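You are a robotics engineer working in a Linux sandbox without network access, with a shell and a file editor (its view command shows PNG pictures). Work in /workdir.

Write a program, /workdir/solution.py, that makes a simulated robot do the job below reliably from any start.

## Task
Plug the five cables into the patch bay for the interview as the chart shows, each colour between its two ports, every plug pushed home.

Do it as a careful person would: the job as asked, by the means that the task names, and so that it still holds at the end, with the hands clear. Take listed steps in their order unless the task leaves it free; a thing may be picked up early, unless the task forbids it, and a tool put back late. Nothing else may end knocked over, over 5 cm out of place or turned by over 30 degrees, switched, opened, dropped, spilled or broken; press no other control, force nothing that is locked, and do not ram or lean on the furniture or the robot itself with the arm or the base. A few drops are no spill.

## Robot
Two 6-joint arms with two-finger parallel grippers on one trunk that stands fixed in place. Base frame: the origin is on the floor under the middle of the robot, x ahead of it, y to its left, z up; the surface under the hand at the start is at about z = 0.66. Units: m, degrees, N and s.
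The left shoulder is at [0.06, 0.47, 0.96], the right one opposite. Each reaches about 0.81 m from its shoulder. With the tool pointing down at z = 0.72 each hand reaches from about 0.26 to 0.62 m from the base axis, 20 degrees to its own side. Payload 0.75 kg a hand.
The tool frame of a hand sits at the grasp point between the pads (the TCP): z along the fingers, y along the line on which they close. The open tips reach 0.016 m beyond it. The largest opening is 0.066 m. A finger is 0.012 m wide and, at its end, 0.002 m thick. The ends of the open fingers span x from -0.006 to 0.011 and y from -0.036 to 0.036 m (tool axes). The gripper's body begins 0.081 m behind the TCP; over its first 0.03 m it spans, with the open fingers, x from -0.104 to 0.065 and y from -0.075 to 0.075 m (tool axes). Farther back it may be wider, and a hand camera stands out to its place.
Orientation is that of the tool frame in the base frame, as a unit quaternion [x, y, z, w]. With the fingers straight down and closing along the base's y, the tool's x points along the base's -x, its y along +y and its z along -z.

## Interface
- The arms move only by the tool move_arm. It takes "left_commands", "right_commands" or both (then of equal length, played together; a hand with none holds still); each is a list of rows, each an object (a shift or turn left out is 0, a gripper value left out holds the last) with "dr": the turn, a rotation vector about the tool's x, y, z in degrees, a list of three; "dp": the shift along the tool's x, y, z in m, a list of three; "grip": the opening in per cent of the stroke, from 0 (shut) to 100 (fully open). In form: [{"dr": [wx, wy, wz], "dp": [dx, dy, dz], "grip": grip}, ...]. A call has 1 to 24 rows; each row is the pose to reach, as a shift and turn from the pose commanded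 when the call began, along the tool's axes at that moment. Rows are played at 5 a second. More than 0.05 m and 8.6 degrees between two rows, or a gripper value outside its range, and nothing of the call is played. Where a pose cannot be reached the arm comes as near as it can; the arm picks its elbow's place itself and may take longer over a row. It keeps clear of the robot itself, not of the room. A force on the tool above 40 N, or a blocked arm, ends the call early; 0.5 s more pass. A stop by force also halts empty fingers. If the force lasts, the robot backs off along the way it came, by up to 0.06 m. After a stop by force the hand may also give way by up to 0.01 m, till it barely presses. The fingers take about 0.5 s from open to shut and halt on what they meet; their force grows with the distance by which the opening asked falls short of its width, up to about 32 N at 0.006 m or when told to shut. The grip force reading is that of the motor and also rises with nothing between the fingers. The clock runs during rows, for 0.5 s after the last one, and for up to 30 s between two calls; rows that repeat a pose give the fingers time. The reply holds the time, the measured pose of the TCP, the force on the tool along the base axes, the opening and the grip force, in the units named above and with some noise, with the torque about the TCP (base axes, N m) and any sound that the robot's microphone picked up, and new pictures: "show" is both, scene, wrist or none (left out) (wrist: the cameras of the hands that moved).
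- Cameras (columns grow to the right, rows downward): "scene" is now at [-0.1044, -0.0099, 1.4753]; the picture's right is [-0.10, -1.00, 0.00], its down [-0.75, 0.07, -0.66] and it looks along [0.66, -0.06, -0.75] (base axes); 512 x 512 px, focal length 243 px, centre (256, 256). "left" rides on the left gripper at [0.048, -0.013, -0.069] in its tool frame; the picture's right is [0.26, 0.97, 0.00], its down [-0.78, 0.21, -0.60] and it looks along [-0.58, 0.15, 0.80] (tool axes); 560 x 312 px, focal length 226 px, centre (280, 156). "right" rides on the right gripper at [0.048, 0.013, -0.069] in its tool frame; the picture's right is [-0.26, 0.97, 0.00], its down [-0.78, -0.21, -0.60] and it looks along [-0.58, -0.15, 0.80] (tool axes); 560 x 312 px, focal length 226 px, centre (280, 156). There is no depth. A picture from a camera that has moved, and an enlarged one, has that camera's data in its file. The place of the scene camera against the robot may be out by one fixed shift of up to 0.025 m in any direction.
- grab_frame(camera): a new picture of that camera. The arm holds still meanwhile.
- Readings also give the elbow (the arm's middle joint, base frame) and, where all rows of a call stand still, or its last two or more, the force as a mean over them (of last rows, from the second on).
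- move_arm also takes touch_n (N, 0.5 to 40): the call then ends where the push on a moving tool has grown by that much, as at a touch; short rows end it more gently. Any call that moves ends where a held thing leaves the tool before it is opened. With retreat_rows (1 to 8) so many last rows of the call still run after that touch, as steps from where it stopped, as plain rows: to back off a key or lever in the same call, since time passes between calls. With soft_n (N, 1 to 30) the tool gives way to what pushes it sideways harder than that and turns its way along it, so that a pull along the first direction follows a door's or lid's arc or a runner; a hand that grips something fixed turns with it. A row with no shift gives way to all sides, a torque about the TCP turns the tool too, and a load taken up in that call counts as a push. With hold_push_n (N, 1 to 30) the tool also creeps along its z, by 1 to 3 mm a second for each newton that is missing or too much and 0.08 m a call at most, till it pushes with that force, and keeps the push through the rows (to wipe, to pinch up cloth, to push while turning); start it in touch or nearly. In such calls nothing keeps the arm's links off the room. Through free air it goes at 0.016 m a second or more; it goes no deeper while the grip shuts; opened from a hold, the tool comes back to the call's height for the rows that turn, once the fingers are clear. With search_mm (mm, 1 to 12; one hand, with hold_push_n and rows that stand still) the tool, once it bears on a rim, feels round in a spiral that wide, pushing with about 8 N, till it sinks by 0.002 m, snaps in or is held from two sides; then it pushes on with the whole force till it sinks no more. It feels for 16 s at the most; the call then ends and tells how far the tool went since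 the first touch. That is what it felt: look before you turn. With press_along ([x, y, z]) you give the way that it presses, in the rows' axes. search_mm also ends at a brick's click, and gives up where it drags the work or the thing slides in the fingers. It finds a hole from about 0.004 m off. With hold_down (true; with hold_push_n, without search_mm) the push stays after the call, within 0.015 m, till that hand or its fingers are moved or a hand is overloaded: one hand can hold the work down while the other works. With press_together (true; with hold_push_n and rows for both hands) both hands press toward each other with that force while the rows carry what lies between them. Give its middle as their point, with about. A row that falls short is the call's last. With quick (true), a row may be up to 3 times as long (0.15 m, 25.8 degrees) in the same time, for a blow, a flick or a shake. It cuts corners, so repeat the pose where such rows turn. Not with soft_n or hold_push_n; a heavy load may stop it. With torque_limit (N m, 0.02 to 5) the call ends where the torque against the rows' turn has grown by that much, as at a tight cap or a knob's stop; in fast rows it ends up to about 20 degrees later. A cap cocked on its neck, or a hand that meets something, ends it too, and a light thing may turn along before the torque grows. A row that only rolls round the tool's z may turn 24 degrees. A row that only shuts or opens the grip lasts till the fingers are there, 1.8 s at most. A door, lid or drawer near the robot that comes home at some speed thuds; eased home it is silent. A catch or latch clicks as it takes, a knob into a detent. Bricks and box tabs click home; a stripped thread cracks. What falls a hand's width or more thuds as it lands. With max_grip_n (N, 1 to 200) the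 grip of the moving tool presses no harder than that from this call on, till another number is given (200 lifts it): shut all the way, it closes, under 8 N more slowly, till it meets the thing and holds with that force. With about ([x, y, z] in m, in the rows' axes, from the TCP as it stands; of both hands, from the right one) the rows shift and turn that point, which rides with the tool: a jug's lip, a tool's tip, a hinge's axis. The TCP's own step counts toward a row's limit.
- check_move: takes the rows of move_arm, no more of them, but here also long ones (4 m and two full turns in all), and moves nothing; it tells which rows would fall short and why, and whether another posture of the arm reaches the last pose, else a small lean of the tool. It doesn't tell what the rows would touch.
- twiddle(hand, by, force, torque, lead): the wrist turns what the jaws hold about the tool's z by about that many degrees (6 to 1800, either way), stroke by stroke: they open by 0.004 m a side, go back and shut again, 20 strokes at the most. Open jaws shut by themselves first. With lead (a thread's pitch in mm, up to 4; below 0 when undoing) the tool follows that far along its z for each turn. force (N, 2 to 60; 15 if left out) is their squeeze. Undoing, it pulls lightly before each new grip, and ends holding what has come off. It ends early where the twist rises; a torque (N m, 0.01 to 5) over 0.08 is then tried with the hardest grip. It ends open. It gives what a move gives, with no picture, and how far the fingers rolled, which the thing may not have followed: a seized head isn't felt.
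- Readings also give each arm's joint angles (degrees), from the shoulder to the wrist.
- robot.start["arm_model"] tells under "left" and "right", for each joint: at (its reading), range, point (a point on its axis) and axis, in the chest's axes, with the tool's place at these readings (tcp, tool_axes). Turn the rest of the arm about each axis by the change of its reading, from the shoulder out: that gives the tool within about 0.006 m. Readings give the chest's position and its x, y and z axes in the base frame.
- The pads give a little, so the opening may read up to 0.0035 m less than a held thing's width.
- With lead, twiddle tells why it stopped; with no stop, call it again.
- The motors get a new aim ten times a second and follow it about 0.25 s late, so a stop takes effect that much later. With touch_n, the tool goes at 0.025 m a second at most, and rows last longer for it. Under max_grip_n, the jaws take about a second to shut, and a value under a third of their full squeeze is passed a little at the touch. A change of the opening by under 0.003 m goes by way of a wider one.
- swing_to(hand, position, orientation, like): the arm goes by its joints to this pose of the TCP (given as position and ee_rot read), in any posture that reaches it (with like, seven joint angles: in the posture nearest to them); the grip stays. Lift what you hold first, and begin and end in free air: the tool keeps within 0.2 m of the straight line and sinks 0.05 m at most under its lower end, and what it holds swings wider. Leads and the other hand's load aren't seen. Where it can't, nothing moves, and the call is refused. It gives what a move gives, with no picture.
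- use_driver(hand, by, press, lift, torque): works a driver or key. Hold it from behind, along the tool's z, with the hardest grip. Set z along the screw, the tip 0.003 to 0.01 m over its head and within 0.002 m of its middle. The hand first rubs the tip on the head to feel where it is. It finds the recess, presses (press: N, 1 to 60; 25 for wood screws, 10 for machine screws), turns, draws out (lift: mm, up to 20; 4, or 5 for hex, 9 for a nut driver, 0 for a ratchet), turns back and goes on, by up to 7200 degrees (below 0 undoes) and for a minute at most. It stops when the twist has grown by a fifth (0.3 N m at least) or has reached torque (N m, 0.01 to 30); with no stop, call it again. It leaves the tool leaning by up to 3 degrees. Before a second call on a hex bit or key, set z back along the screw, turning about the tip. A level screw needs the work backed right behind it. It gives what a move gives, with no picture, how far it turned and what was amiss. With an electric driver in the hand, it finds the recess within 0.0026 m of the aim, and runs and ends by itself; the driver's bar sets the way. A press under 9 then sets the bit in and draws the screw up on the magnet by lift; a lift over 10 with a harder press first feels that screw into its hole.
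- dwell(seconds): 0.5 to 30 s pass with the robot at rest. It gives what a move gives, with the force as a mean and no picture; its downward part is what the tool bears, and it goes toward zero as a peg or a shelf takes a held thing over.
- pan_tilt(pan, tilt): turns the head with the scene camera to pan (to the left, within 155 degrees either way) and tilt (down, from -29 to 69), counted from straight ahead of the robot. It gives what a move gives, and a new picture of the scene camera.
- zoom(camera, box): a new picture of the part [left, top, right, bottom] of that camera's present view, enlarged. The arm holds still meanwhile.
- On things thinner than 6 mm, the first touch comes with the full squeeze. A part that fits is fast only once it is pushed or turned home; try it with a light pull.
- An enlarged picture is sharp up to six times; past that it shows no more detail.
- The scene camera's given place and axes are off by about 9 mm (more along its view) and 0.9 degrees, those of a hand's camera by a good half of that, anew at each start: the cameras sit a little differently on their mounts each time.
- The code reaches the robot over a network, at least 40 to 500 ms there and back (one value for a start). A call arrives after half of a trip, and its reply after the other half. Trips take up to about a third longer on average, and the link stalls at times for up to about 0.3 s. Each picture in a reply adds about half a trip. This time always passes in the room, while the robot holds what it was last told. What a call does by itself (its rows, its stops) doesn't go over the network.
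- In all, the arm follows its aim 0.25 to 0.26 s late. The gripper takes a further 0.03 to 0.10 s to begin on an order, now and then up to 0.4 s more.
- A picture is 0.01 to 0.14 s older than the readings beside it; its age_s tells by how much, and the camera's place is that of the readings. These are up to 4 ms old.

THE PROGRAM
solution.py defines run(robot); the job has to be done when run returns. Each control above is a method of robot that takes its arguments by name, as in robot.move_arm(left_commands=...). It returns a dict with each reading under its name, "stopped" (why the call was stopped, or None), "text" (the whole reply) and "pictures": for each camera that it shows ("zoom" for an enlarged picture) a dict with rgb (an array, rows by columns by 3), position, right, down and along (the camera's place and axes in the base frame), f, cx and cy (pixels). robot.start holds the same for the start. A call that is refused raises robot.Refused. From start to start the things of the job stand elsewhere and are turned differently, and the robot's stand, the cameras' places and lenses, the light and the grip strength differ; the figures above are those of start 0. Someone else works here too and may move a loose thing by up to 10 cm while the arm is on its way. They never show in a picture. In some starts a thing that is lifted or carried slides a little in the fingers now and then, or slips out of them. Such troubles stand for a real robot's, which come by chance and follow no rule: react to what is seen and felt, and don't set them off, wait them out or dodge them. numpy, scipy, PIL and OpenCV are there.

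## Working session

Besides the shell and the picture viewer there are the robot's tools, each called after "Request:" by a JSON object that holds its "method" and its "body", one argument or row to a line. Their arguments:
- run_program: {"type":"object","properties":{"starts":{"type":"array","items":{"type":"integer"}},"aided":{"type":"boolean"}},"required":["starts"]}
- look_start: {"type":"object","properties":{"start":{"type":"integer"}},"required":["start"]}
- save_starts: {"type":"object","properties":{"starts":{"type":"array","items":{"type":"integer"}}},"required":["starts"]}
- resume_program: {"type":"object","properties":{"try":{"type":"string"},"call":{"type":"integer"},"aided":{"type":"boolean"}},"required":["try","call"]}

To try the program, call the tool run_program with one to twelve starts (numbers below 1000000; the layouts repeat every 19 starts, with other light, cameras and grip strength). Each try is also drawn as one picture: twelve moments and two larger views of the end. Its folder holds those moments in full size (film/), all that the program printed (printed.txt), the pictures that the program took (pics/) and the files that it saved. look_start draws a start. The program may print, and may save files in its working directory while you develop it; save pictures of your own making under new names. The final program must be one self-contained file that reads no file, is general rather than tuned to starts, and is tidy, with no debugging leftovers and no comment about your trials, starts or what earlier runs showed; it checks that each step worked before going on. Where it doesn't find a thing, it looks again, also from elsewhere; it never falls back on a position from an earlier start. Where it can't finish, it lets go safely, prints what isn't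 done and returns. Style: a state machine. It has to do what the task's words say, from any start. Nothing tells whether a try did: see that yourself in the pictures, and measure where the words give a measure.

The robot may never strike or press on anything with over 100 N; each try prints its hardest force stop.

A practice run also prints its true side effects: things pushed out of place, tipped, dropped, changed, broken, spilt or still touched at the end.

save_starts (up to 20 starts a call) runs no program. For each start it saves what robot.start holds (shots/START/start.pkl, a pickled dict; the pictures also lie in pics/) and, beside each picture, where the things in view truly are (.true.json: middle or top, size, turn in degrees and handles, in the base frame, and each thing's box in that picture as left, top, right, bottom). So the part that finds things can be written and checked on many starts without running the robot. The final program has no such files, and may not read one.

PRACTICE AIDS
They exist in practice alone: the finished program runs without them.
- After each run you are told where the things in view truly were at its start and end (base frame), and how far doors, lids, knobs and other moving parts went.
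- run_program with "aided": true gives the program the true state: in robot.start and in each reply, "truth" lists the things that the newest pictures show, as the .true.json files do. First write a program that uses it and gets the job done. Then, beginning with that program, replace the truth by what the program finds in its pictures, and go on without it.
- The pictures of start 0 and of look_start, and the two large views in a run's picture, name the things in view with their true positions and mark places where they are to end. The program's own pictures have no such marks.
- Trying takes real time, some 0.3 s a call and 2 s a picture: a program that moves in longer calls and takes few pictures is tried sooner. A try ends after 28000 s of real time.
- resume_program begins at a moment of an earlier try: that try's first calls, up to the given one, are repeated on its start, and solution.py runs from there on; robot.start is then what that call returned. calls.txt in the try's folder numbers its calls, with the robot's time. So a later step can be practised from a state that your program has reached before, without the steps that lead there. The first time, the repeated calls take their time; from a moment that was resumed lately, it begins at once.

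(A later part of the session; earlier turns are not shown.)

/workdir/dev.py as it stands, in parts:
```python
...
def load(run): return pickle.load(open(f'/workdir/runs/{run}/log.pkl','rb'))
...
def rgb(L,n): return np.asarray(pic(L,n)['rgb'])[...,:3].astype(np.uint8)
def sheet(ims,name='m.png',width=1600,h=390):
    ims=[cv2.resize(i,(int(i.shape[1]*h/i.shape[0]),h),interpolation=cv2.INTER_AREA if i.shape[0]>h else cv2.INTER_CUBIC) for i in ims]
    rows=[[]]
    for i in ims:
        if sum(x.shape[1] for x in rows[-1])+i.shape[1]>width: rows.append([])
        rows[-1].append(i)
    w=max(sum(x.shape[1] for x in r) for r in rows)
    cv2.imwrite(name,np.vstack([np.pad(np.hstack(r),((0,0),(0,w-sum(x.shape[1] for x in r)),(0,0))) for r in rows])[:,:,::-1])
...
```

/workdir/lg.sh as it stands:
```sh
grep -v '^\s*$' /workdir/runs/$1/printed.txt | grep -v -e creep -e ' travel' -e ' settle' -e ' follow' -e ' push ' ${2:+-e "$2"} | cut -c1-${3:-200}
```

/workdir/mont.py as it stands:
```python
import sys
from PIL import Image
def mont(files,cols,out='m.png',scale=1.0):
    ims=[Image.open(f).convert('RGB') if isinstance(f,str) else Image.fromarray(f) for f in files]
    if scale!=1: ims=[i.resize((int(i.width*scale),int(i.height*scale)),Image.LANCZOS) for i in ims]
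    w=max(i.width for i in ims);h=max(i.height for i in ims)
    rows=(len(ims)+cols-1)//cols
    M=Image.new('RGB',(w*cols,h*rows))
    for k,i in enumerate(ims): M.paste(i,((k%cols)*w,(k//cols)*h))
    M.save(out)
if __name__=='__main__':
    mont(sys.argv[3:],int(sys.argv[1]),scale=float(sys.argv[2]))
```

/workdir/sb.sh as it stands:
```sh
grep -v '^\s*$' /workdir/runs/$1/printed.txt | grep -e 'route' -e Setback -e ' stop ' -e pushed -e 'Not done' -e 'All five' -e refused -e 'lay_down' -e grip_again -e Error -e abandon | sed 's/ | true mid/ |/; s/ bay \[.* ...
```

View /workdir/start0/pics/000_scene.png

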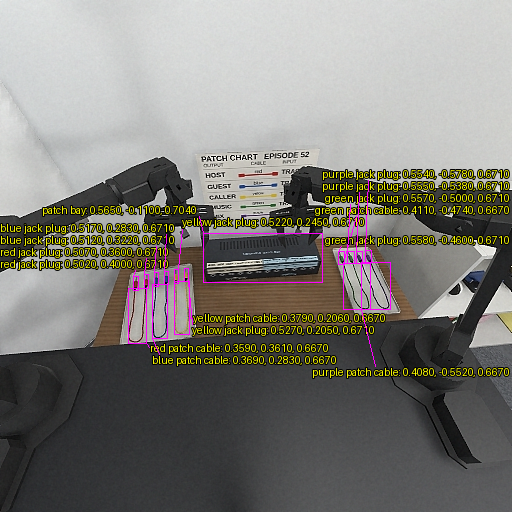

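```bash
cd /workdir && for s in 9 4; do echo "--- $s"; sh sb.sh 017_start$s 170 | grep -v refused; done
```

```text
--- 9
12 #17 l route yellow 3 barrel 0 32 left 5.461 [0.467 0.266 0.667] [0.998 0.064 -0.027] [37.5 36.4 120.1 87.8 -19.1 -50.6]
69 #56 l pushed 30.08 True | [30.0 0.0 0.0] yaw 0 tilt 0
77 #63 l route yellow 9 pin -12 5 right 11.13 [0.470 0.221 0.667] [0.866 0.499 -0.020] [26.0 41.3 97.6 7.8 28.8 50.1]
Setback in approach: the yellow plug is not in the fingers as it should be
Setback in recover: the yellow plug is not in the fingers as it should be
Setback in recover: the yellow plug is not in the fingers as it should be
122 #102 - === lay_down 
132 #110 l route blue 4 barrel 0 32 left 6.731 [0.464 0.304 0.668] [0.998 0.056 0.003] [33.0 34.9 126.6 65.1 -19.8 -31.7]
188 #149 l pushed 30.1 True | [30.0 0.0 0.0] yaw 1 tilt 0
196 #156 l route blue 6 pin 0 5 right 9.825 [0.459 0.329 0.668] [0.561 0.828 0.011] [18.5 38.5 102.1 -8.7 37.8 81.1]
Setback in approach: the blue plug is not in the fingers as it should be
272 #219 r pushed 29.37 True | [29.0 0.0 0.0] yaw -28 tilt -1
278 #226 l route red 5 barrel 0 32 left 9.498 [0.459 0.383 0.668] [0.998 0.064 -0.011] [19.6 32.4 134.4 35.8 -19.7 -13.8]
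337 #267 l pushed 29.46 True | [30.0 -0.0 0.0] yaw 1 tilt 0
346 #274 l route red 7 pin 0 5 right 9.972 [0.429 0.300 0.668] [0.476 0.879 -0.002] [23.1 36.5 106.6 -8.1 36.4 91.1]
Setback in approach: the red plug is not in the fingers as it should be
420 #338 r pushed 30.62 True | [30.0 -0.0 0.0] yaw -8 tilt -1
427 #345 r route green 8 barrel 0 32 right 5.488 [0.487 -0.418 0.668] [0.999 0.020 -0.026] [10.0 32.9 130.5 20.4 -14.4 -12.5]
441 #356 r stop stopped in row 1 (right hand): the force on the tool changed by as much as was asked; the commanded pose now l
480 #388 r pushed 30.21 True | [29.0 0.0 0.0] yaw -1 tilt -1
488 #395 r route green 2 pin 0 5 left 10.56 [0.483 -0.371 0.667] [0.829 -0.557 -0.037] [11.4 42.1 94.8 -3.6 41.4 47.9]
564 #457 l pushed 29.65 True | [30.0 0.0 0.0] yaw -72 tilt -1
571 #464 r route purple 10 barrel 0 32 right 4.788 [0.487 -0.458 0.668] [1.000 0.021 -0.011] [2.3 32.9 132.0 3.8 -16.2 -3.0]
622 #505 r pushed 30.47 True | [29.0 -0.0 0.0] yaw -1 tilt -1
630 #512 r route purple 1 pin 0 5 left 13.44 [0.488 -0.495 0.668] [0.847 -0.531 0.012] [-3.5 40.1 98.7 -5.3 36.6 32.6]
642 #523 r stop stopped in row 1 (right hand): the force on the tool changed by as much as was asked; the commanded pose now l
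Setback in pick: the fingers did not close on the purple plug
650 #532 r route purple 1 barrel 0 32 right 13.99 [0.484 -0.493 0.668] [0.852 -0.523 0.021] [9.9 34.8 128.3 68.6 -23.3 -30.6]
727 #584 r pushed 33.41 False | [24.2 -0.4 1.0] yaw 0 tilt -1
735 #590 - === grip_again 
762 #613 l pushed 29.39 True | [30.2 0.6 0.0] yaw 0 tilt 0
Setback in plan: no loose yellow plug is in sight
Setback in plan: no loose yellow plug is in sight
Not done: the yellow plug at TRACK 4
--- 4
16 #17 l route yellow 3 barrel 0 32 left 6.579 [0.564 0.234 0.671] [0.991 0.113 0.069] [35.5 46.2 98.3 -73.8 23.7 108.7]
91 #56 l pushed 29.27 True | [30.0 0.0 0.0] yaw 1 tilt 0
100 #63 l route yellow 9 pin 0 5 right 12.06 [0.563 0.275 0.671] [0.804 0.591 0.072] [21.8 54.3 67.5 -9.3 53.4 63.3]
Setback in pick: the yellow plug is not where it was
117 #73 l route yellow 9 pin 0 -8 right 12.67 [0.563 0.275 0.671] [0.805 0.590 0.069] [16.7 61.4 52.2 3.8 68.6 51.4]
Setback in pick: the yellow plug is not where it was
134 #81 l stop stopped (left hand): the force on the tool passed its limit at 40 N (the readings are from after the stop); th
Setback in recover: the left arm was stopped on its way
143 #88 l route yellow 9 pin 0 15 right 12.64 [0.562 0.275 0.672] [0.804 0.591 0.074] [26.1 51.6 75.6 -23.6 45.8 77.9]
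Setback in pick: the yellow plug is not where it was
160 #98 l route blue 4 barrel 0 32 left 9.927 [0.559 0.319 0.672] [0.993 0.108 0.048] [25.2 40.9 110.0 84.2 -16.9 -57.1]
Setback in pick: the blue plug is not where it was
182 #108 l route blue 4 pin 0 5 right 10.17 [0.556 0.363 0.672] [0.991 0.128 0.046] [11.9 49.2 78.0 -2.7 45.5 21.0]
Setback in pick: the blue plug is not where it was
202 #118 l route blue 4 pin 0 5 right 10.26 [0.558 0.319 0.672] [0.993 0.110 0.052] [16.7 51.3 73.6 -3.5 47.6 25.2]
Setback in pick: the blue plug is not where it was
221 #128 l route blue 4 barrel 0 32 left 10.71 [0.556 0.363 0.672] [0.991 0.125 0.047] [19.5 39.3 114.4 69.0 -15.4 -45.7]
Setback in pick: the blue plug is not where it was
243 #138 l route red 5 pin 0 5 right 11.7 [0.552 0.405 0.673] [0.993 0.107 0.050] [7.3 47.2 81.9 -1.9 43.1 14.7]
Setback in pick: the red plug is not where it was
263 #148 l route red 5 pin 0 5 right 12.58 [0.549 0.450 0.673] [0.992 0.113 0.053] [2.0 46.1 84.2 -0.9 41.6 9.2]
Setback in pick: the red plug is not where it was
283 #158 l route red 5 pin 0 -8 right 12.35 [0.552 0.405 0.673] [0.993 0.108 0.052] [5.9 57.3 60.4 1.8 67.2 11.2]
296 #160 l stop stopped (left hand): the force on the tool passed its limit at 100 N (the readings are from after the stop); t
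Setback in pick: the left arm was stopped on its way
300 #163 l stop stopped in row 3 (left hand): the force on the tool passed its limit at 40 N (the readings are from after the 
304 #167 l route red 5 pin 0 -8 right 13.24 [0.549 0.450 0.673] [0.992 0.112 0.053] [1.1 56.0 63.1 1.3 65.8 6.9]
317 #169 l stop stopped (left hand): the force on the tool passed its limit at 40 N (the readings are from after the stop); th
Setback in pick: the left arm was stopped on its way
323 #173 l stop stopped in row 4 (left hand): the arm was blocked (hand on something outside); the commanded pose is now the m
325 #176 r route green 8 barrel 0 32 right 5.102 [0.497 -0.457 0.669] [1.000 -0.022 -0.013] [3.5 33.4 129.7 12.0 -14.4 -7.8]
Setback in pick: the green plug is not in the fingers as it should be
Setback in recover: the green plug is not in the fingers as it should be
Setback in recover: the green plug is not in the fingers as it should be
350 #193 - === lay_down 
369 #201 r route purple 10 barrel 0 32 right 4.37 [0.495 -0.493 0.669] [1.000 -0.012 -0.005] [-3.7 33.3 130.5 -4.0 -15.6 1.0]
390 #212 r stop stopped in row 1 (right hand): the force on the tool changed by as much as was asked; the commanded pose now l
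Setback in pick: the purple plug is not in the fingers as it should be
Setback in recover: the purple plug is not in the fingers as it should be
Setback in recover: the purple plug is not in the fingers as it should be
394 #217 - === lay_down 
411 #226 l route yellow 9 pin 0 30 right 13.54 [0.562 0.275 0.672] [0.803 0.592 0.072] [32.4 51.7 82.8 -49.5 43.1 105.3]
Setback in pick: the yellow plug is not where it was
429 #236 l route yellow 9 pin -12 5 right 13 [0.563 0.275 0.671] [0.805 0.591 0.063] [18.2 47.4 83.0 0.5 34.5 54.2]
Setback in pick: the yellow plug is not where it was
445 #246 l route yellow 9 pin 12 15 right 13.65 [0.563 0.275 0.671] [0.806 0.589 0.061] [28.3 61.4 55.5 -23.5 67.3 73.2]
Setback in pick: the yellow plug is not where it was
463 #256 l route yellow 9 barrel 0 32 None 19.82 [0.563 0.275 0.672] [0.807 0.588 0.064] [36.8 50.8 86.7 -52.9 44.0 112.8]
483 #268 l stop stopped in row 1 (left hand): the force on the tool passed its limit at 40 N (the readings are from after the 
Setback in pick: the fingers did not close on the yellow plug
492 #277 r route green 8 barrel 0 28 right 4.85 [0.319 -0.100 0.673] [-0.158 0.982 0.106] [38.6 38.2 116.2 77.3 30.0 -131.2]
570 #323 r pushed 29.36 True | [30.0 0.0 0.0] yaw 0 tilt -1
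578 #330 r route green 2 barrel 0 40 right 12.75 [0.472 -0.404 0.671] [0.905 -0.426 -0.003] [28.0 37.3 129.7 69.3 -33.5 -20.1]
597 #341 r stop stopped in row 1 (right hand): the force on the tool changed by as much as was asked; the commanded pose now l
Setback in pick: the green plug is not in the fingers as it should be
Setback in recover: the green plug is not in the fingers as it should be
Setback in recover: the green plug is not in the fingers as it should be
601 #346 - === lay_down 
612 #349 r stop out of reach
620 #355 l route blue 4 pin 0 -8 right 10.75 [0.559 0.318 0.672] [0.992 0.104 0.077] [14.7 61.0 52.7 1.9 69.5 19.9]
631 #357 l stop stopped (left hand): the force on the tool passed its limit at 47 N (the readings are from after the stop); th
Setback in pick: the left arm was stopped on its way
638 #361 l stop stopped in row 4 (left hand): the arm was blocked (hand on something outside); the commanded pose is now the m
640 #364 l route blue 4 pin 0 -8 right 10.82 [0.556 0.363 0.672] [0.991 0.126 0.043] [9.9 60.3 54.6 2.3 70.3 16.2]
650 #366 l stop stopped (left hand): the force on the tool passed its limit at 50 N (the readings are from after the stop); th
Setback in pick: the left arm was stopped on its way
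655 #369 l stop stopped in row 3 (left hand): the force on the tool passed its limit at 40 N (the readings are from after the 
659 #373 l route blue 4 barrel -8 32 left 10.98 [0.559 0.319 0.672] [0.990 0.111 0.085] [21.9 40.0 115.1 40.9 -15.3 -12.7]
Setback in pick: the blue plug is not where it was
678 #383 l route blue 4 barrel -8 32 left 11.41 [0.556 0.363 0.672] [0.990 0.131 0.045] [15.2 38.3 117.4 29.0 -12.2 -5.3]
Setback in pick: the blue plug is not where it was
699 #393 l route red 5 pin 0 15 right 12.25 [0.553 0.405 0.673] [0.993 0.099 0.065] [8.6 42.2 95.4 -9.7 24.4 22.6]
Setback in pick: the red plug is not where it was
719 #403 l route red 5 pin 0 15 right 13.12 [0.550 0.451 0.673] [0.993 0.093 0.074] [2.9 41.1 98.2 -5.8 21.8 13.3]
Setback in pick: the red plug is not where it was
740 #413 l route red 5 pin -12 5 right 12.8 [0.552 0.405 0.673] [0.993 0.083 0.085] [1.2 45.3 87.2 18.8 37.9 -8.0]
Setback in pick: the red plug is not where it was
759 #423 l route red 5 pin 12 5 right 13.69 [0.549 0.450 0.673] [0.992 0.098 0.074] [8.4 47.3 82.5 -18.8 45.5 26.5]
Setback in pick: the red plug is not where it was
780 #433 r route purple 10 barrel 0 32 right 3.623 [0.399 -0.413 0.668] [0.923 -0.385 -0.007] [27.5 30.7 142.3 61.2 -27.7 -12.8]
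Setback in pick: the purple plug is not in the fingers as it should be
852 #479 r pushed 30.03 True | [30.0 36.0 0.0] yaw -1 tilt 0
861 #486 r route purple 10 barrel 0 32 right 5.435 [0.496 -0.523 0.668] [0.747 -0.665 -0.006] [6.7 36.1 122.0 89.9 -23.3 -46.3]
Setback in insert: the purple plug does not line up with its port
939 #541 - === lay_down 
Setback in lay_down: the right arm finds no free way
946 #545 - === lay_down 
Setback in lay_down: the right arm finds no free way
946 #545 - === lay_down 
Setback in lay_down: the right arm finds no free way
946 #545 - === lay_down 
Setback in lay_down: the right arm finds no free way
946 #545 - === lay_down 
Setback in lay_down: the right arm finds no free way
946 #545 - === abandon 
973 #552 r route green 2 barrel 0 32 right 4.445 [0.362 -0.067 0.670] [0.267 0.964 0.005] [45.5 39.3 112.7 -86.6 -14.9 61.2]
1050 #596 r pushed 29.49 True | [30.0 0.0 0.0] yaw -1 tilt 0
Setback in plan: no hand can take the green plug where it lies
1060 #605 l route yellow 9 pin -12 -20 right 14.35 [0.562 0.273 0.672] [0.799 0.597 0.069] [9.3 61.7 54.0 21.5 68.7 34.7]
1072 #607 l stop stopped (left hand): the force on the tool passed its limit at 49 N (the readings are from after the stop); th
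Setback in pick: the left arm was stopped on its way
1078 #611 l stop stopped in row 4 (left hand): the arm was blocked (hand on something outside); the commanded pose is now the m
1080 #614 l route blue 4 pin 0 15 right 10.72 [0.557 0.363 0.672] [0.991 0.131 0.038] [13.6 44.7 90.0 -11.4 29.6 30.3]
Setback in pick: the blue plug is not where it was
1098 #624 l route red 5 pin 12 5 right 12.8 [0.553 0.405 0.673] [0.993 0.102 0.062] [13.3 49.7 77.5 -17.9 49.8 30.2]
Setback in pick: the red plug is not where it was
Not done: the red plug at HOST, the green plug at MUSIC, the blue plug at GUEST, the purple plug at MIX, the red plug at TRACK 2, the yellow plug at TRACK 4, the blue plu
```

```bash
cd /workdir && for s in 0 3; do echo "--- $s"; sh sb.sh 017_start$s 170 | grep -v refused; done; ls runs/017_start3
```

```text
--- 0
14 #17 l route yellow 3 barrel 0 32 left 6.482 [0.514 0.242 0.668] [0.991 0.130 -0.012] [37.3 41.6 106.8 -70.2 22.5 109.1]
81 #58 l pushed 30.77 True | [30.0 0.0 0.0] yaw 1 tilt 0
89 #65 l route yellow 9 pin -12 5 right 11.11 [0.522 0.186 0.668] [0.989 0.145 0.008] [26.2 51.7 74.6 10.6 42.5 27.9]
166 #122 r pushed 30.86 True | [30.0 0.0 0.0] yaw 17 tilt 1
174 #129 l route blue 4 pin 0 5 right 8.335 [0.510 0.280 0.668] [0.993 0.120 0.016] [22.3 47.9 81.8 -3.3 44.9 31.4]
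260 #187 r pushed 30.3 True | [30.0 0.0 0.0] yaw -13 tilt 0
267 #194 l route blue 6 pin 0 5 right 9.6 [0.476 0.271 0.667] [0.483 0.876 -0.008] [24.0 43.2 92.0 -6.4 44.3 89.7]
351 #255 r pushed 29.29 True | [29.0 0.0 0.0] yaw -2 tilt -1
359 #262 l route red 5 pin 0 5 right 10.57 [0.501 0.357 0.668] [0.993 0.120 -0.003] [13.6 43.7 90.7 -1.7 40.9 21.7]
445 #323 r pushed 31.84 True | [30.0 0.0 0.0] yaw -23 tilt -1
453 #330 l route red 7 pin 0 5 right 10.12 [0.422 0.257 0.668] [0.374 0.927 -0.025] [28.2 37.7 104.0 -5.6 38.6 100.6]
534 #389 r pushed 30.53 True | [30.0 -0.0 0.0] yaw 0 tilt 1
542 #396 r route green 8 barrel 0 36 right 5.826 [0.546 -0.464 0.668] [0.998 -0.059 -0.028] [2.8 37.4 121.2 17.5 -13.3 -12.3]
600 #438 r pushed 28.99 True | [30.0 0.0 0.0] yaw -1 tilt 0
609 #445 r route green 2 barrel 0 32 right 11.47 [0.545 -0.498 0.668] [0.786 -0.618 -0.006] [8.8 39.8 111.5 -75.6 23.6 116.6]
680 #492 r pushed 32.04 True | [30.0 0.0 0.0] yaw -1 tilt 0
688 #499 r route purple 10 barrel 0 36 right 6.017 [0.542 -0.542 0.669] [0.998 -0.056 -0.011] [-10.6 37.7 121.5 -15.1 -14.8 8.2]
740 #537 r pushed 29.05 True | [30.0 -0.0 0.0] yaw -1 tilt -1
749 #544 r route purple 1 pin 0 5 left 14.24 [0.543 -0.576 0.668] [0.779 -0.627 -0.002] [-12.8 49.8 77.7 -3.4 48.4 28.1]
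Setback in pick: the fingers did not close on the purple plug
773 #565 r route purple 1 barrel 0 32 right 14.37 [0.536 -0.578 0.668] [0.745 -0.667 -0.008] [-2.5 39.2 113.2 -82.9 19.8 117.3]
851 #618 r pushed 32.28 True | [31.0 1.0 0.0] yaw -1 tilt 0
All five cables are plugged in as the chart shows.
--- 3
12 #17 l route yellow 3 barrel 0 32 left 6.178 [0.534 0.224 0.668] [0.987 0.156 0.025] [38.8 44.9 100.3 -67.3 25.8 107.8]
74 #62 l pushed 28.5 True | [30.0 0.0 0.0] yaw 0 tilt 0
81 #69 l route yellow 9 pin 0 5 right 11.65 [0.529 0.262 0.668] [0.791 0.611 0.016] [23.2 51.3 74.7 -6.3 50.9 64.7]
120 #102 - === lay_down 
132 #110 r route yellow 9 barrel 0 32 right 2.417 [0.411 -0.171 0.669] [0.593 -0.806 -0.009] [56.5 52.2 81.2 -33.2 63.1 129.7]
182 #155 r pushed 30.38 True | [30.0 0.0 0.0] yaw -1 tilt 0
188 #162 l route blue 4 pin 0 5 right 8.704 [0.522 0.303 0.669] [0.987 0.153 0.052] [19.8 46.8 83.8 -4.9 42.2 32.0]
Setback in pick: the blue plug is not where it was
203 #172 l route blue 4 barrel 0 32 left 8.84 [0.522 0.303 0.669] [0.987 0.150 0.050] [30.8 39.6 115.1 81.8 -21.1 -47.0]
270 #219 l pushed 31.38 True | [29.0 0.0 0.0] yaw 0 tilt 0
278 #226 l route blue 6 pin 0 5 right 9.842 [0.541 0.285 0.669] [0.720 0.692 0.052] [21.2 50.8 75.2 -9.1 50.6 70.6]
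347 #283 r pushed 30.01 True | [30.0 0.0 0.0] yaw 0 tilt 0
354 #290 l route red 5 pin 0 5 right 10.97 [0.510 0.382 0.670] [0.988 0.145 0.047] [10.8 42.3 93.3 -3.3 37.0 21.6]
Setback in pick: the red plug is not where it was
369 #300 l route red 5 pin 0 5 right 11.77 [0.503 0.423 0.670] [0.990 0.140 0.035] [5.7 41.2 95.8 -1.9 36.2 15.2]
Setback in pick: the red plug is not where it was
382 #310 l route red 5 pin 0 -8 right 11.61 [0.510 0.382 0.670] [0.988 0.144 0.054] [8.7 50.1 76.3 2.3 58.3 15.6]
Setback in pick: the red plug is not where it was
397 #320 l route red 5 pin 0 -8 right 12.42 [0.503 0.423 0.670] [0.990 0.136 0.041] [4.2 48.9 78.9 2.1 57.7 10.8]
Setback in pick: the red plug is not where it was
412 #330 r route green 8 barrel 0 24 right 5.743 [0.601 -0.436 0.668] [0.991 0.133 -0.014] [3.0 43.2 97.3 4.6 16.4 -9.0]
457 #369 r pushed 28.05 True | [30.0 0.0 0.0] yaw 0 tilt 1
463 #376 r route green 2 barrel 0 28 right 11.14 [0.599 -0.467 0.667] [0.855 -0.518 -0.005] [8.9 44.8 96.5 -47.5 24.5 81.3]
Setback in pick: the green plug is not in the fingers as it should be
Setback in recover: the green plug is not in the fingers as it should be
Setback in recover: the green plug is not in the fingers as it should be
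478 #391 - === lay_down 
494 #400 r route purple 10 barrel 0 28 right 5.893 [0.613 -0.512 0.668] [0.992 0.126 -0.018] [-7.2 44.0 97.4 26.4 13.6 -39.0]
Setback in approach: the purple plug is not in the fingers as it should be
Setback in recover: the purple plug is not in the fingers as it should be
554 #450 r pushed 31.45 True | [31.0 -1.0 0.0] yaw -1 tilt -1
560 #457 r route purple 1 barrel 0 32 right 13.92 [0.596 -0.528 0.668] [0.779 -0.627 -0.002] [4.0 44.8 99.2 -62.4 24.2 98.2]
Setback in pick: the purple plug is not where it was
578 #473 r route purple 1 pin 0 23 left 14.41 [0.596 -0.528 0.668] [0.778 -0.628 -0.011] [-1.8 49.2 83.6 -26.3 32.0 57.6]
662 #540 l pushed 46.34 False | [28.4 1.0 1.0] yaw 65 tilt -3
668 #546 - === grip_again 
694 #568 l pushed 31.23 True | [30.4 1.0 0.0] yaw -6 tilt 0
701 #576 r route green 2 barrel 0 28 right 4.576 [0.369 -0.011 0.667] [0.484 0.874 -0.040] [54.9 44.1 96.8 10.1 13.8 -15.5]
751 #616 r pushed 29.09 True | [30.3 1.0 0.0] yaw -3 tilt 0
758 #623 l route red 5 pin 0 15 right 11.4 [0.510 0.382 0.669] [0.988 0.144 0.048] [12.8 38.6 104.3 -16.3 21.0 35.6]
Setback in pick: the red plug is not where it was
772 #633 l route red 5 pin 0 15 right 12.18 [0.503 0.423 0.670] [0.990 0.135 0.047] [7.3 37.1 107.8 -12.7 18.4 26.6]
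Setback in pick: the red plug is not where it was
786 #643 l route red 5 pin 0 -20 right 12.07 [0.510 0.382 0.670] [0.989 0.141 0.050] [7.2 61.7 54.3 5.1 80.6 13.6]
795 #645 l stop stopped (left hand): the force on the tool passed its limit at 44 N (the readings are from after the stop); th
Setback in pick: the left arm was stopped on its way
798 #648 l stop stopped in row 3 (left hand): the force on the tool passed its limit at 40 N (the readings are from after the 
801 #652 l route red 5 pin 0 -20 right 12.87 [0.503 0.423 0.670] [0.990 0.134 0.045] [3.1 59.7 58.4 3.8 79.0 9.3]
810 #654 l stop stopped (left hand): the force on the tool passed its limit at 40 N (the readings are from after the stop); th
Setback in pick: the left arm was stopped on its way
813 #657 l stop stopped in row 3 (left hand): the force on the tool passed its limit at 40 N (the readings are from after the 
816 #661 l route red 5 pin 0 30 right 12.4 [0.509 0.382 0.670] [0.988 0.142 0.051] [16.5 37.6 117.4 66.4 -13.8 -44.5]
890 #719 r pushed 28.48 True | [28.9 0.8 0.0] yaw -6 tilt -1
896 #726 l route red 7 pin 0 -8 right 11.09 [0.526 0.289 0.669] [0.520 0.854 0.016] [14.0 51.1 74.7 8.3 56.3 67.9]
967 #786 r pushed 29.75 True | [28.7 0.7 0.0] yaw 38 tilt 0
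All five cables are plugged in as the chart shows.
calls.txt
film
film.png
log.pkl
pics
printed.txt
solution.py
```

```bash
cd /workdir && for s in 9 4 3 0; do echo "--- $s"; grep -B1 'not in the fingers' runs/017_start$s/printed.txt | grep held | cut -c1-190; done; echo; grep -h ' held ' runs/017_start*/printed.txt | awk '{print $0}' | sed 's/ | true.*//' | awk '{print $(NF-1), $NF}' | sort -k2 -n | head -60 | tr '\n' ';'
```

```text
--- 9
119 #99 r held [1.1 -0.4 5.0] 31.7 [0.432 -0.819 0.701] 3 7.154 0.783 | true-seen [-2.8 6.1 -3.0]
122 #101 r held [-0.5 -0.0 6.8] 31.7 [0.034 -0.607 0.067] 3 18.47 0.8335 | true-seen [-4.8 6.9 -1.6]
122 #102 r held [-0.5 -0.1 6.7] 31.7 [0.049 -0.625 0.091] 3 20.67 0.8183 | true-seen [-4.7 7.0 -1.7]
239 #192 r held [10.7 1.1 -3.9] 30.86 [-1.3 0.6 -2.4] 3 16.04 0.3291 | true-seen [11.0 3.9 -7.6]
387 #310 r held [0.9 -0.2 5.8] 31.42 [0.278 -0.665 0.426] 3 13.8 0.7505 | true-seen [-2.6 6.2 -3.1]
--- 4
350 #191 r held [1.2 -0.3 9.4] 32 [0.135 0.547 0.210] 3 31.97 0.4248 | true-seen [-5.2 -1.4 -0.8]
350 #192 r held [1.5 -0.2 9.1] 32 [0.184 0.496 0.288] 3 33.07 0.4122 | true-seen [-4.9 -1.5 -0.8]
350 #193 r held [1.4 -0.2 9.1] 32 [0.060 0.478 0.092] 3 33.65 0.4186 | true-seen [-5.0 -1.5 -0.9]
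394 #215 r held [2.1 0.1 12.0] 32 [-0.6 0.0 -1.0] 3 27.04 0.4248 | true-seen [-5.2 -0.5 -1.0]
394 #216 r held [2.0 0.1 11.9] 32 [-0.305 0.062 -0.494] 3 25.8 0.4136 | true-seen [-5.3 -0.5 -1.0]
394 #217 r held [2.0 0.0 12.4] 32 [-0.9 0.3 -1.5] 3 25.58 0.3828 | true-seen [-5.5 -0.5 0.1]
601 #344 r held [0.9 0.0 17.8] 40 [4.6 0.6 4.8] 3 28.13 0.4799 | true-seen [-7.1 -1.3 -1.1]
601 #345 r held [0.9 -0.1 17.6] 40 [4.6 0.5 4.9] 3 32.44 0.4893 | true-seen [-6.9 -1.2 -1.3]
601 #346 r held [4.5 0.3 12.5] 40 [1.8 2.0 2.0] 3 28.86 0.4719 | true-seen [-1.6 -4.1 -2.4]
808 #449 r held [-0.1 -0.9 10.0] 32 [0.8 0.5 1.2] 3 30.72 0.4916 | true-seen [-4.4 -1.4 -0.4]
--- 3
478 #389 r held [1.6 -0.9 10.8] 28 [0.194 0.104 0.361] 3 16.32 0.6323 | true-seen [-6.3 -5.6 -3.6]
478 #390 r held [2.2 -1.0 10.3] 28 [0.7 -0.2 1.2] 3 11.45 0.561 | true-seen [-6.6 -5.7 -3.4]
478 #391 r held [2.0 -1.0 10.3] 28 [0.7 -0.1 1.2] 3 12.43 0.5503 | true-seen [-6.6 -5.7 -3.5]
519 #420 r held [3.6 0.1 7.6] 30.87 [0.513 -0.265 0.846] 3 21.85 0.5258 | true-seen [-6.4 -4.2 -2.2]
522 #422 r held [3.7 -0.3 8.2] 30.87 [0.142 0.238 0.231] 3 19.59 0.5339 | true-seen [-6.3 -4.8 -2.1]
--- 0

16.04 0.3291;25.58 0.3828;33.07 0.4122;25.8 0.4136;33.65 0.4186;27.04 0.4248;31.97 0.4248;28.86 0.4719;28.13 0.4799;32.44 0.4893;30.72 0.4916;37.14 0.5082;30.73 0.5183;21.85 0.5258;23.17 0.5308;19.59 0.5339;27.45 0.5374;26.44 0.5481;27.07 0.55;12.43 0.5503;22.1 0.5536;35.3 0.56;11.45 0.561;52.96 0.5827;70.43 0.5842;51.23 0.5857;47.01 0.5866;41.22 0.5883;44.47 0.5987;40.52 0.6117;39.9 0.6158;30.21 0.616;36.53 0.6194;47.11 0.6224;47.1 0.6268;31.08 0.6309;16.32 0.6323;41.74 0.6328;29.49 0.6378;30.55 0.6458;45.26 0.6469;46.74 0.6477;38.29 0.6494;41.81 0.6498;24.64 0.6577;27.85 0.6604;45.98 0.666;33.89 0.6717;42.45 0.6794;22.15 0.68;31.8 0.6824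;29.32 0.6835;38.62 0.6892;29.59 0.6969;36.38 0.6987;45.82 0.7027;39.68 0.7045;31.35 0.7059;28.51 0.71;24.97 0.7123;
```

```bash
cd /workdir && sh lg.sh 017_start9 '' 200 | tail -30; sed -n '/#99 /,/#111 /p' runs/017_start9/printed.txt | cut -c1-200
```

```text
800 #651 - === recover 
806 #656 - === inspect 
806 #657 - scene bay [0.447 -0.062 0.707] [-0.288 0.143 -0.694] 0.712 95.75
806 #657 - gap 3 yellow [0.514 0.205 0.009] 82.03 1
806 #657 - gap 4 blue [0.571 0.102 -0.002] 85.01 1
806 #657 - gap 6 blue [1.4 -0.1 -0.0] 84.59 1
806 #657 - gap 5 red [0.453 0.178 0.011] 81.75 1
806 #657 - gap 7 red [0.315 0.059 0.003] 82.12 1
806 #657 - gap 8 green [0.894 -0.034 0.004] 80.12 1
806 #657 - gap 2 green [0.435 0.363 0.005] 82.21 1
806 #657 - gap 10 purple [1.1 -0.1 0.0] 81.23 1
806 #657 - gap 1 purple [0.534 0.367 0.033] 80.64 1
806 #657 - === choose 
806 #657 - === plan 
Setback in plan: no loose yellow plug is in sight
837 #689 - === recover 
843 #694 - === inspect 
843 #695 - scene bay [0.447 -0.062 0.707] [-0.277 0.146 -0.688] 0.7092 93.92
843 #695 - gap 3 yellow [0.473 0.172 0.013] 81.66 1
843 #695 - gap 4 blue [0.573 0.076 0.012] 86.04 1
843 #695 - gap 6 blue [1.4 -0.1 0.0] 84.47 1
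843 #695 - gap 5 red [0.481 0.148 0.007] 81.7 1
843 #695 - gap 7 red [0.360 0.045 0.004] 82.75 1
843 #695 - gap 8 green [0.862 -0.067 0.022] 80.27 1
843 #695 - gap 2 green [0.433 0.346 0.007] 82.88 1
843 #695 - gap 10 purple [1.1 -0.1 0.0] 80.18 1
843 #695 - gap 1 purple [0.607 0.371 0.016] 80.08 1
843 #695 - === choose 
843 #695 - === finish 
Not done: the yellow plug at TRACK 4
119 #99 r held [1.1 -0.4 5.0] 31.7 [0.432 -0.819 0.701] 3 7.154 0.783 | true-seen [-2.8 6.1 -3.0]
Setback in approach: the yellow plug is not in the fingers as it should be
119 #99 - === recover 
122 #101 r held [-0.5 -0.0 6.8] 31.7 [0.034 -0.607 0.067] 3 18.47 0.8335 | true-seen [-4.8 6.9 -1.6]
Setback in recover: the yellow plug is not in the fingers as it should be
122 #101 - === recover 
122 #102 r held [-0.5 -0.1 6.7] 31.7 [0.049 -0.625 0.091] 3 20.67 0.8183 | true-seen [-4.7 7.0 -1.7]
Setback in recover: the yellow plug is not in the fingers as it should be
122 #102 - === recover 
122 #102 - === lay_down 
122 #102 r travel 0 [0.344 -0.141 0.742] [61.4 35.4 114.0 -64.5 30.7 118.4]
127 #104 r settle [-0.378 0.254 0.055] [0.252 -0.238 -0.048]
130 #107 - === inspect 
130 #107 r travel 0 [0.400 -0.470 0.940] [-0.0 1.0 112.4 -0.0 66.6 -0.1]
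132 #109 - scene bay [0.443 -0.065 0.707] [-0.307 0.140 0.355] 0.8814 90.16
132 #109 - gap 3 yellow [0.327 0.199 0.005] 81.75 1
132 #109 - === choose 
132 #109 - === plan 
132 #110 l route blue 4 barrel 0 32 left 6.731 [0.464 0.304 0.668] [0.998 0.056 0.003] [33.0 34.9 126.6 65.1 -19.8 -31.7]
132 #110 - === pick 
138 #111 l travel 0 [0.394 0.301 0.778] [37.3 20.6 134.7 87.5 -19.9 -51.2]
```

```bash
cd /workdir && cat > t20.py <<'E'
from dev import *
L=load('017_start9'); a=[rgb(L,n) for n in (99,192,310,659,660)] if True else []
for e in L:
    if e.get('n',0) in range(657,690) and e['r'].get('pictures'): print(e['n'],e['call'],e['args'].get('camera'))
L4=load('017_start4'); a+=[rgb(L4,n) for n in (191,215,344)]
L3=load('017_start3'); a+=[rgb(L3,n) for n in (389,420)]
sheet(a,h=330,width=1800)
E
python t20.py
```

```text
657 zoom scene
658 zoom scene
659 zoom scene
660 zoom scene
663 grab_frame right
668 grab_frame left
673 grab_frame right
678 grab_frame left
683 grab_frame right
688 grab_frame left
```

View /workdir/m.png

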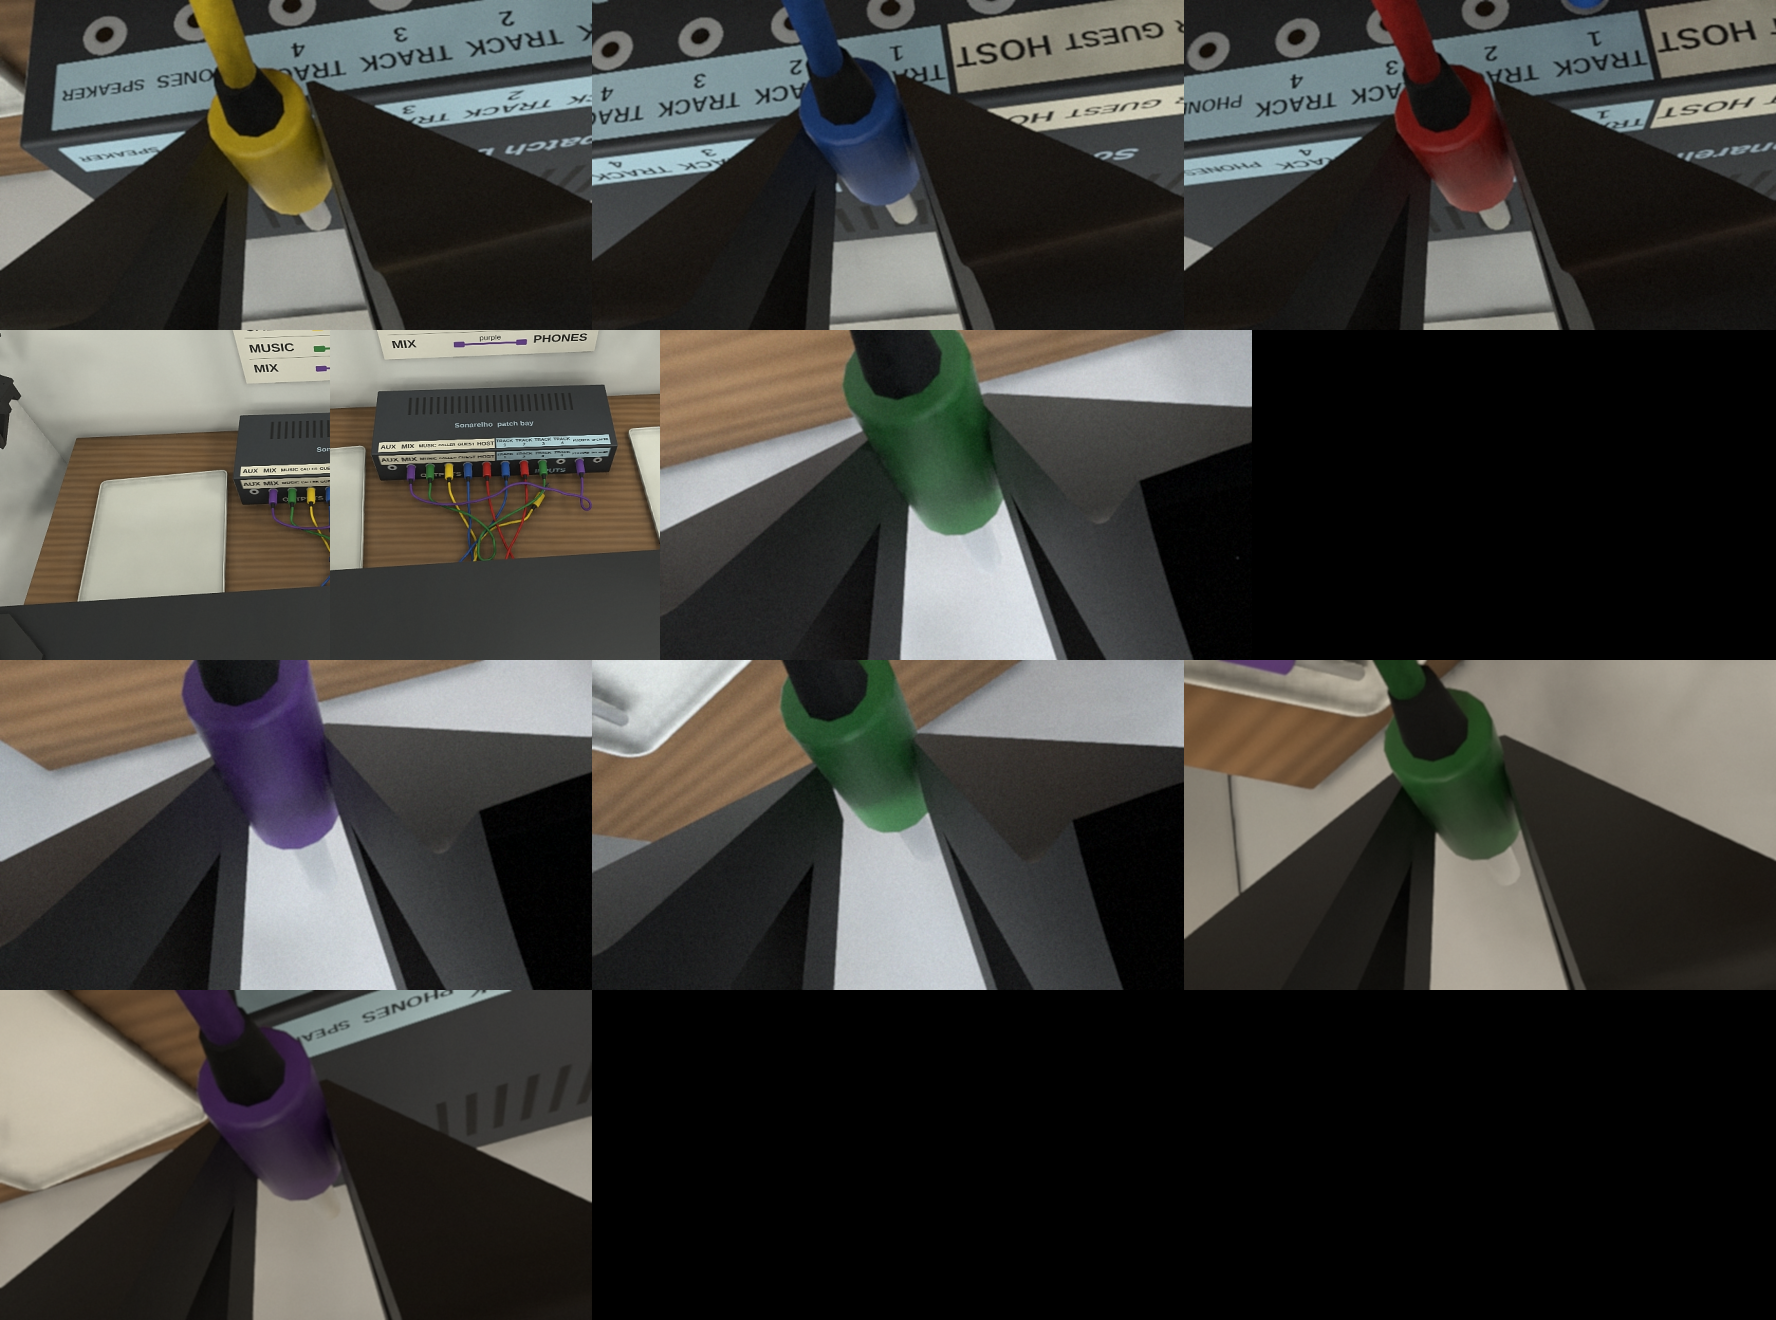

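```bash
cd /workdir && sed -n '/#51[0-9] .*bay/,/#547 /p' runs/017_start3/printed.txt | grep -v -e creep -e travel | cut -c1-170 | tail -42; echo; sed -n '/#564 /,/#591 /p' runs/017_start9/printed.txt | grep -v -e creep -e travel | cut -c1-170 | tail -34
```

```text
624 #510 l bay [3.4 12.7 -14.2] [4.6 -0.9 -0.4] 284.1 0.7359 55.52
624 #511 l held [-1.0 1.0 9.8] 32.04 [0.034 0.215 0.055] 3 30.94 0.9026 | true-seen [-13.3 -8.4 -2.2]
626 #513 l follow [1.7 -2.3 1.3] [-0.086 0.200 -0.143] 80.61 0.7981
628 #514 l settle [1.0 -0.3 0.9] [-0.121 0.094 0.264]
628 #515 l follow [-1.4 0.4 0.2] [-0.094 -0.022 0.010] 35.68 0.8921
628 #516 l held [-1.6 -0.0 9.9] 32.11 [-0.045 -0.018 -0.072] 1 47.25 0.9026 | true-seen [-13.8 -7.3 -4.0]
628 #516 l follow [-0.010 0.133 -0.007] [-0.002 -0.003 -0.001] 16.44 0.9671
629 #517 - === insert 
632 #521 l held [-1.7 0.2 9.4] 32.02 [0.131 0.128 0.208] 1 50.38 0.8596 | true-seen [-12.9 -7.9 -3.2]
632 #521 l follow [-0.132 0.082 -0.195] [0.009 -0.000 -0.003] 13.25 0.9467
632 #521 l lined [-4.9 0.8 0.2] [0.032 -0.177] True | true mid [-5.0 -1.0 1.0] yaw 2 tilt 0 bay [0.566 -0.110 0.704]
633 #522 l push 0 [0.9 1.1 0.0] [-2.7 3.4 1.7] 
634 #523 l push 0 [2.3 -0.4 -1.3] [-4.7 4.7 3.0] 
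636 #524 l push 0 [4.0 0.1 -0.4] [-4.5 5.4 0.3] 
637 #525 l push 0 [7.8 0.1 -0.4] [-3.3 5.4 3.4] 
638 #526 l push 0 [9.3 0.1 -1.3] [-3.0 3.3 2.0] 
639 #527 l push 0 [10.4 -0.3 -1.6] [-3.3 2.3 -0.6] 
642 #528 l push 2 [14.9 -0.3 -0.0] [-2.9 -0.1 -0.3] 
643 #529 l push 2 [17.0 -0.3 -0.1] [-7.0 7.2 4.2] 
644 #530 l push 2 [17.6 -0.5 -0.4] [-8.5 6.8 2.5] 
646 #531 l push 4 [18.9 -1.4 -1.6] [-13.4 6.8 8.0] 
648 #532 l push 4 [18.7 -1.3 -1.9] [-3.9 -2.3 0.4] 
650 #533 l push 6 [18.9 -1.6 -1.7] [-9.6 -0.9 -0.2] 
652 #534 l push 8 [21.6 -1.3 0.1] [-13.5 3.3 -0.1] 
654 #535 l push 8 [24.5 -0.6 0.2] [-16.4 8.7 0.6] 
655 #536 l push 8 [27.6 0.4 0.5] [-15.4 6.6 2.3] 
656 #537 l push 8 [30.7 0.5 0.2] [-17.1 8.1 2.4] 
657 #538 l push 8 [31.0 0.4 -0.0] [-16.8 8.0 0.0] 
660 #539 l push 10 [46.3 7.2 2.0] [-3.9 -2.7 -10.8] 
662 #540 l pushed 46.34 False | true mid [28.4 1.0 1.0] yaw 65 tilt -3 bay [0.576 -0.107 0.704]
662 #540 - === release 
667 #544 - === inspect 
668 #546 - scene bay [0.506 -0.099 0.713] [0.8 -0.1 -3.5] 0.7604 82.94
668 #546 - gap 3 yellow [0.454 0.097 0.016] 82.02 1
668 #546 - gap 9 yellow [0.458 -0.051 0.009] 83.56 1
668 #546 - gap 4 blue [1.0 0.3 0.0] 79.1 1
668 #546 - gap 6 blue [0.526 0.072 0.016] 83.17 1
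668 #546 - gap 8 green [0.766 0.103 0.005] 78.66 1
668 #546 - gap 10 purple [0.720 -0.029 0.011] 79.74 1
668 #546 - gap 1 purple [3.2 0.2 0.0] 81.15 1
668 #546 - === choose 
668 #546 - === grip_again 

692 #565 r push 0 [1.7 0.4 -0.3] [-3.0 -6.1 3.0] 
694 #566 r push 2 [5.7 -0.1 0.3] [-2.1 -2.4 1.1] 
695 #567 r push 2 [9.7 0.2 0.1] [-2.4 -2.3 0.7] 
696 #568 r push 2 [11.2 0.4 -0.0] [-6.1 -8.2 4.3] 
697 #569 r push 2 [11.5 0.7 -0.3] [-7.5 -8.7 3.8] 
699 #570 r push 4 [14.3 0.9 -0.9] [-8.6 -6.9 3.9] 
701 #571 r push 4 [15.2 0.9 -1.0] [-2.7 5.2 -6.7] 
704 #572 r push 6 [19.1 0.0 1.0] [-7.5 -2.1 -4.5] 
706 #573 r push 6 [20.2 0.8 -0.1] [-13.7 -12.1 6.8] 
708 #574 r push 8 [21.8 2.0 -2.1] [-19.0 -14.9 9.0] 
711 #575 r push 8 [22.1 1.6 -1.9] [-11.5 -3.3 -2.0] 
713 #576 r push 10 [27.3 0.8 0.9] [-13.8 -4.6 -7.2] 
714 #577 r push 10 [27.4 1.3 0.4] [-16.6 -10.3 -3.3] 
716 #578 r push 10 [31.6 2.3 1.2] [-11.1 0.3 -11.4] 
717 #579 r push 10 [31.8 2.7 1.2] [-12.7 -2.4 -8.4] 
719 #580 r push 10 [33.1 2.9 1.2] [-12.1 1.0 -8.7] 
720 #581 r push 10 [33.1 2.9 1.2] [-11.4 1.1 -8.7] 
721 #582 r push 10 [33.3 3.1 1.0] [-11.3 1.6 -6.7] 
723 #583 r push 10 [33.4 3.4 0.9] [-10.4 1.5 -8.2] 
727 #584 r pushed 33.41 False | true mid [24.2 -0.4 1.0] yaw 0 tilt -1 bay [0.519 -0.059 0.704]
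727 #584 - === release 
732 #588 - === inspect 
735 #590 - scene bay [0.447 -0.062 0.707] [-0.249 0.135 -0.665] 0.723 93.8
735 #590 - gap 3 yellow [0.436 0.045 0.005] 80.41 1
735 #590 - gap 4 blue [0.567 0.086 -0.001] 85.82 1
735 #590 - gap 6 blue [1.4 -0.2 0.0] 83.92 1
735 #590 - gap 5 red [0.411 0.162 0.016] 80.82 1
735 #590 - gap 7 red [0.326 0.038 -0.005] 82.74 1
735 #590 - gap 8 green [0.888 -0.082 0.003] 80.77 1
735 #590 - gap 2 green [0.510 0.410 0.006] 82.37 1
735 #590 - gap 10 purple [1.1 -0.1 0.0] 79.72 1
735 #590 - gap 1 purple [6.0 0.4 0.0] 81.18 1
735 #590 - === choose 
735 #590 - === grip_again 
```

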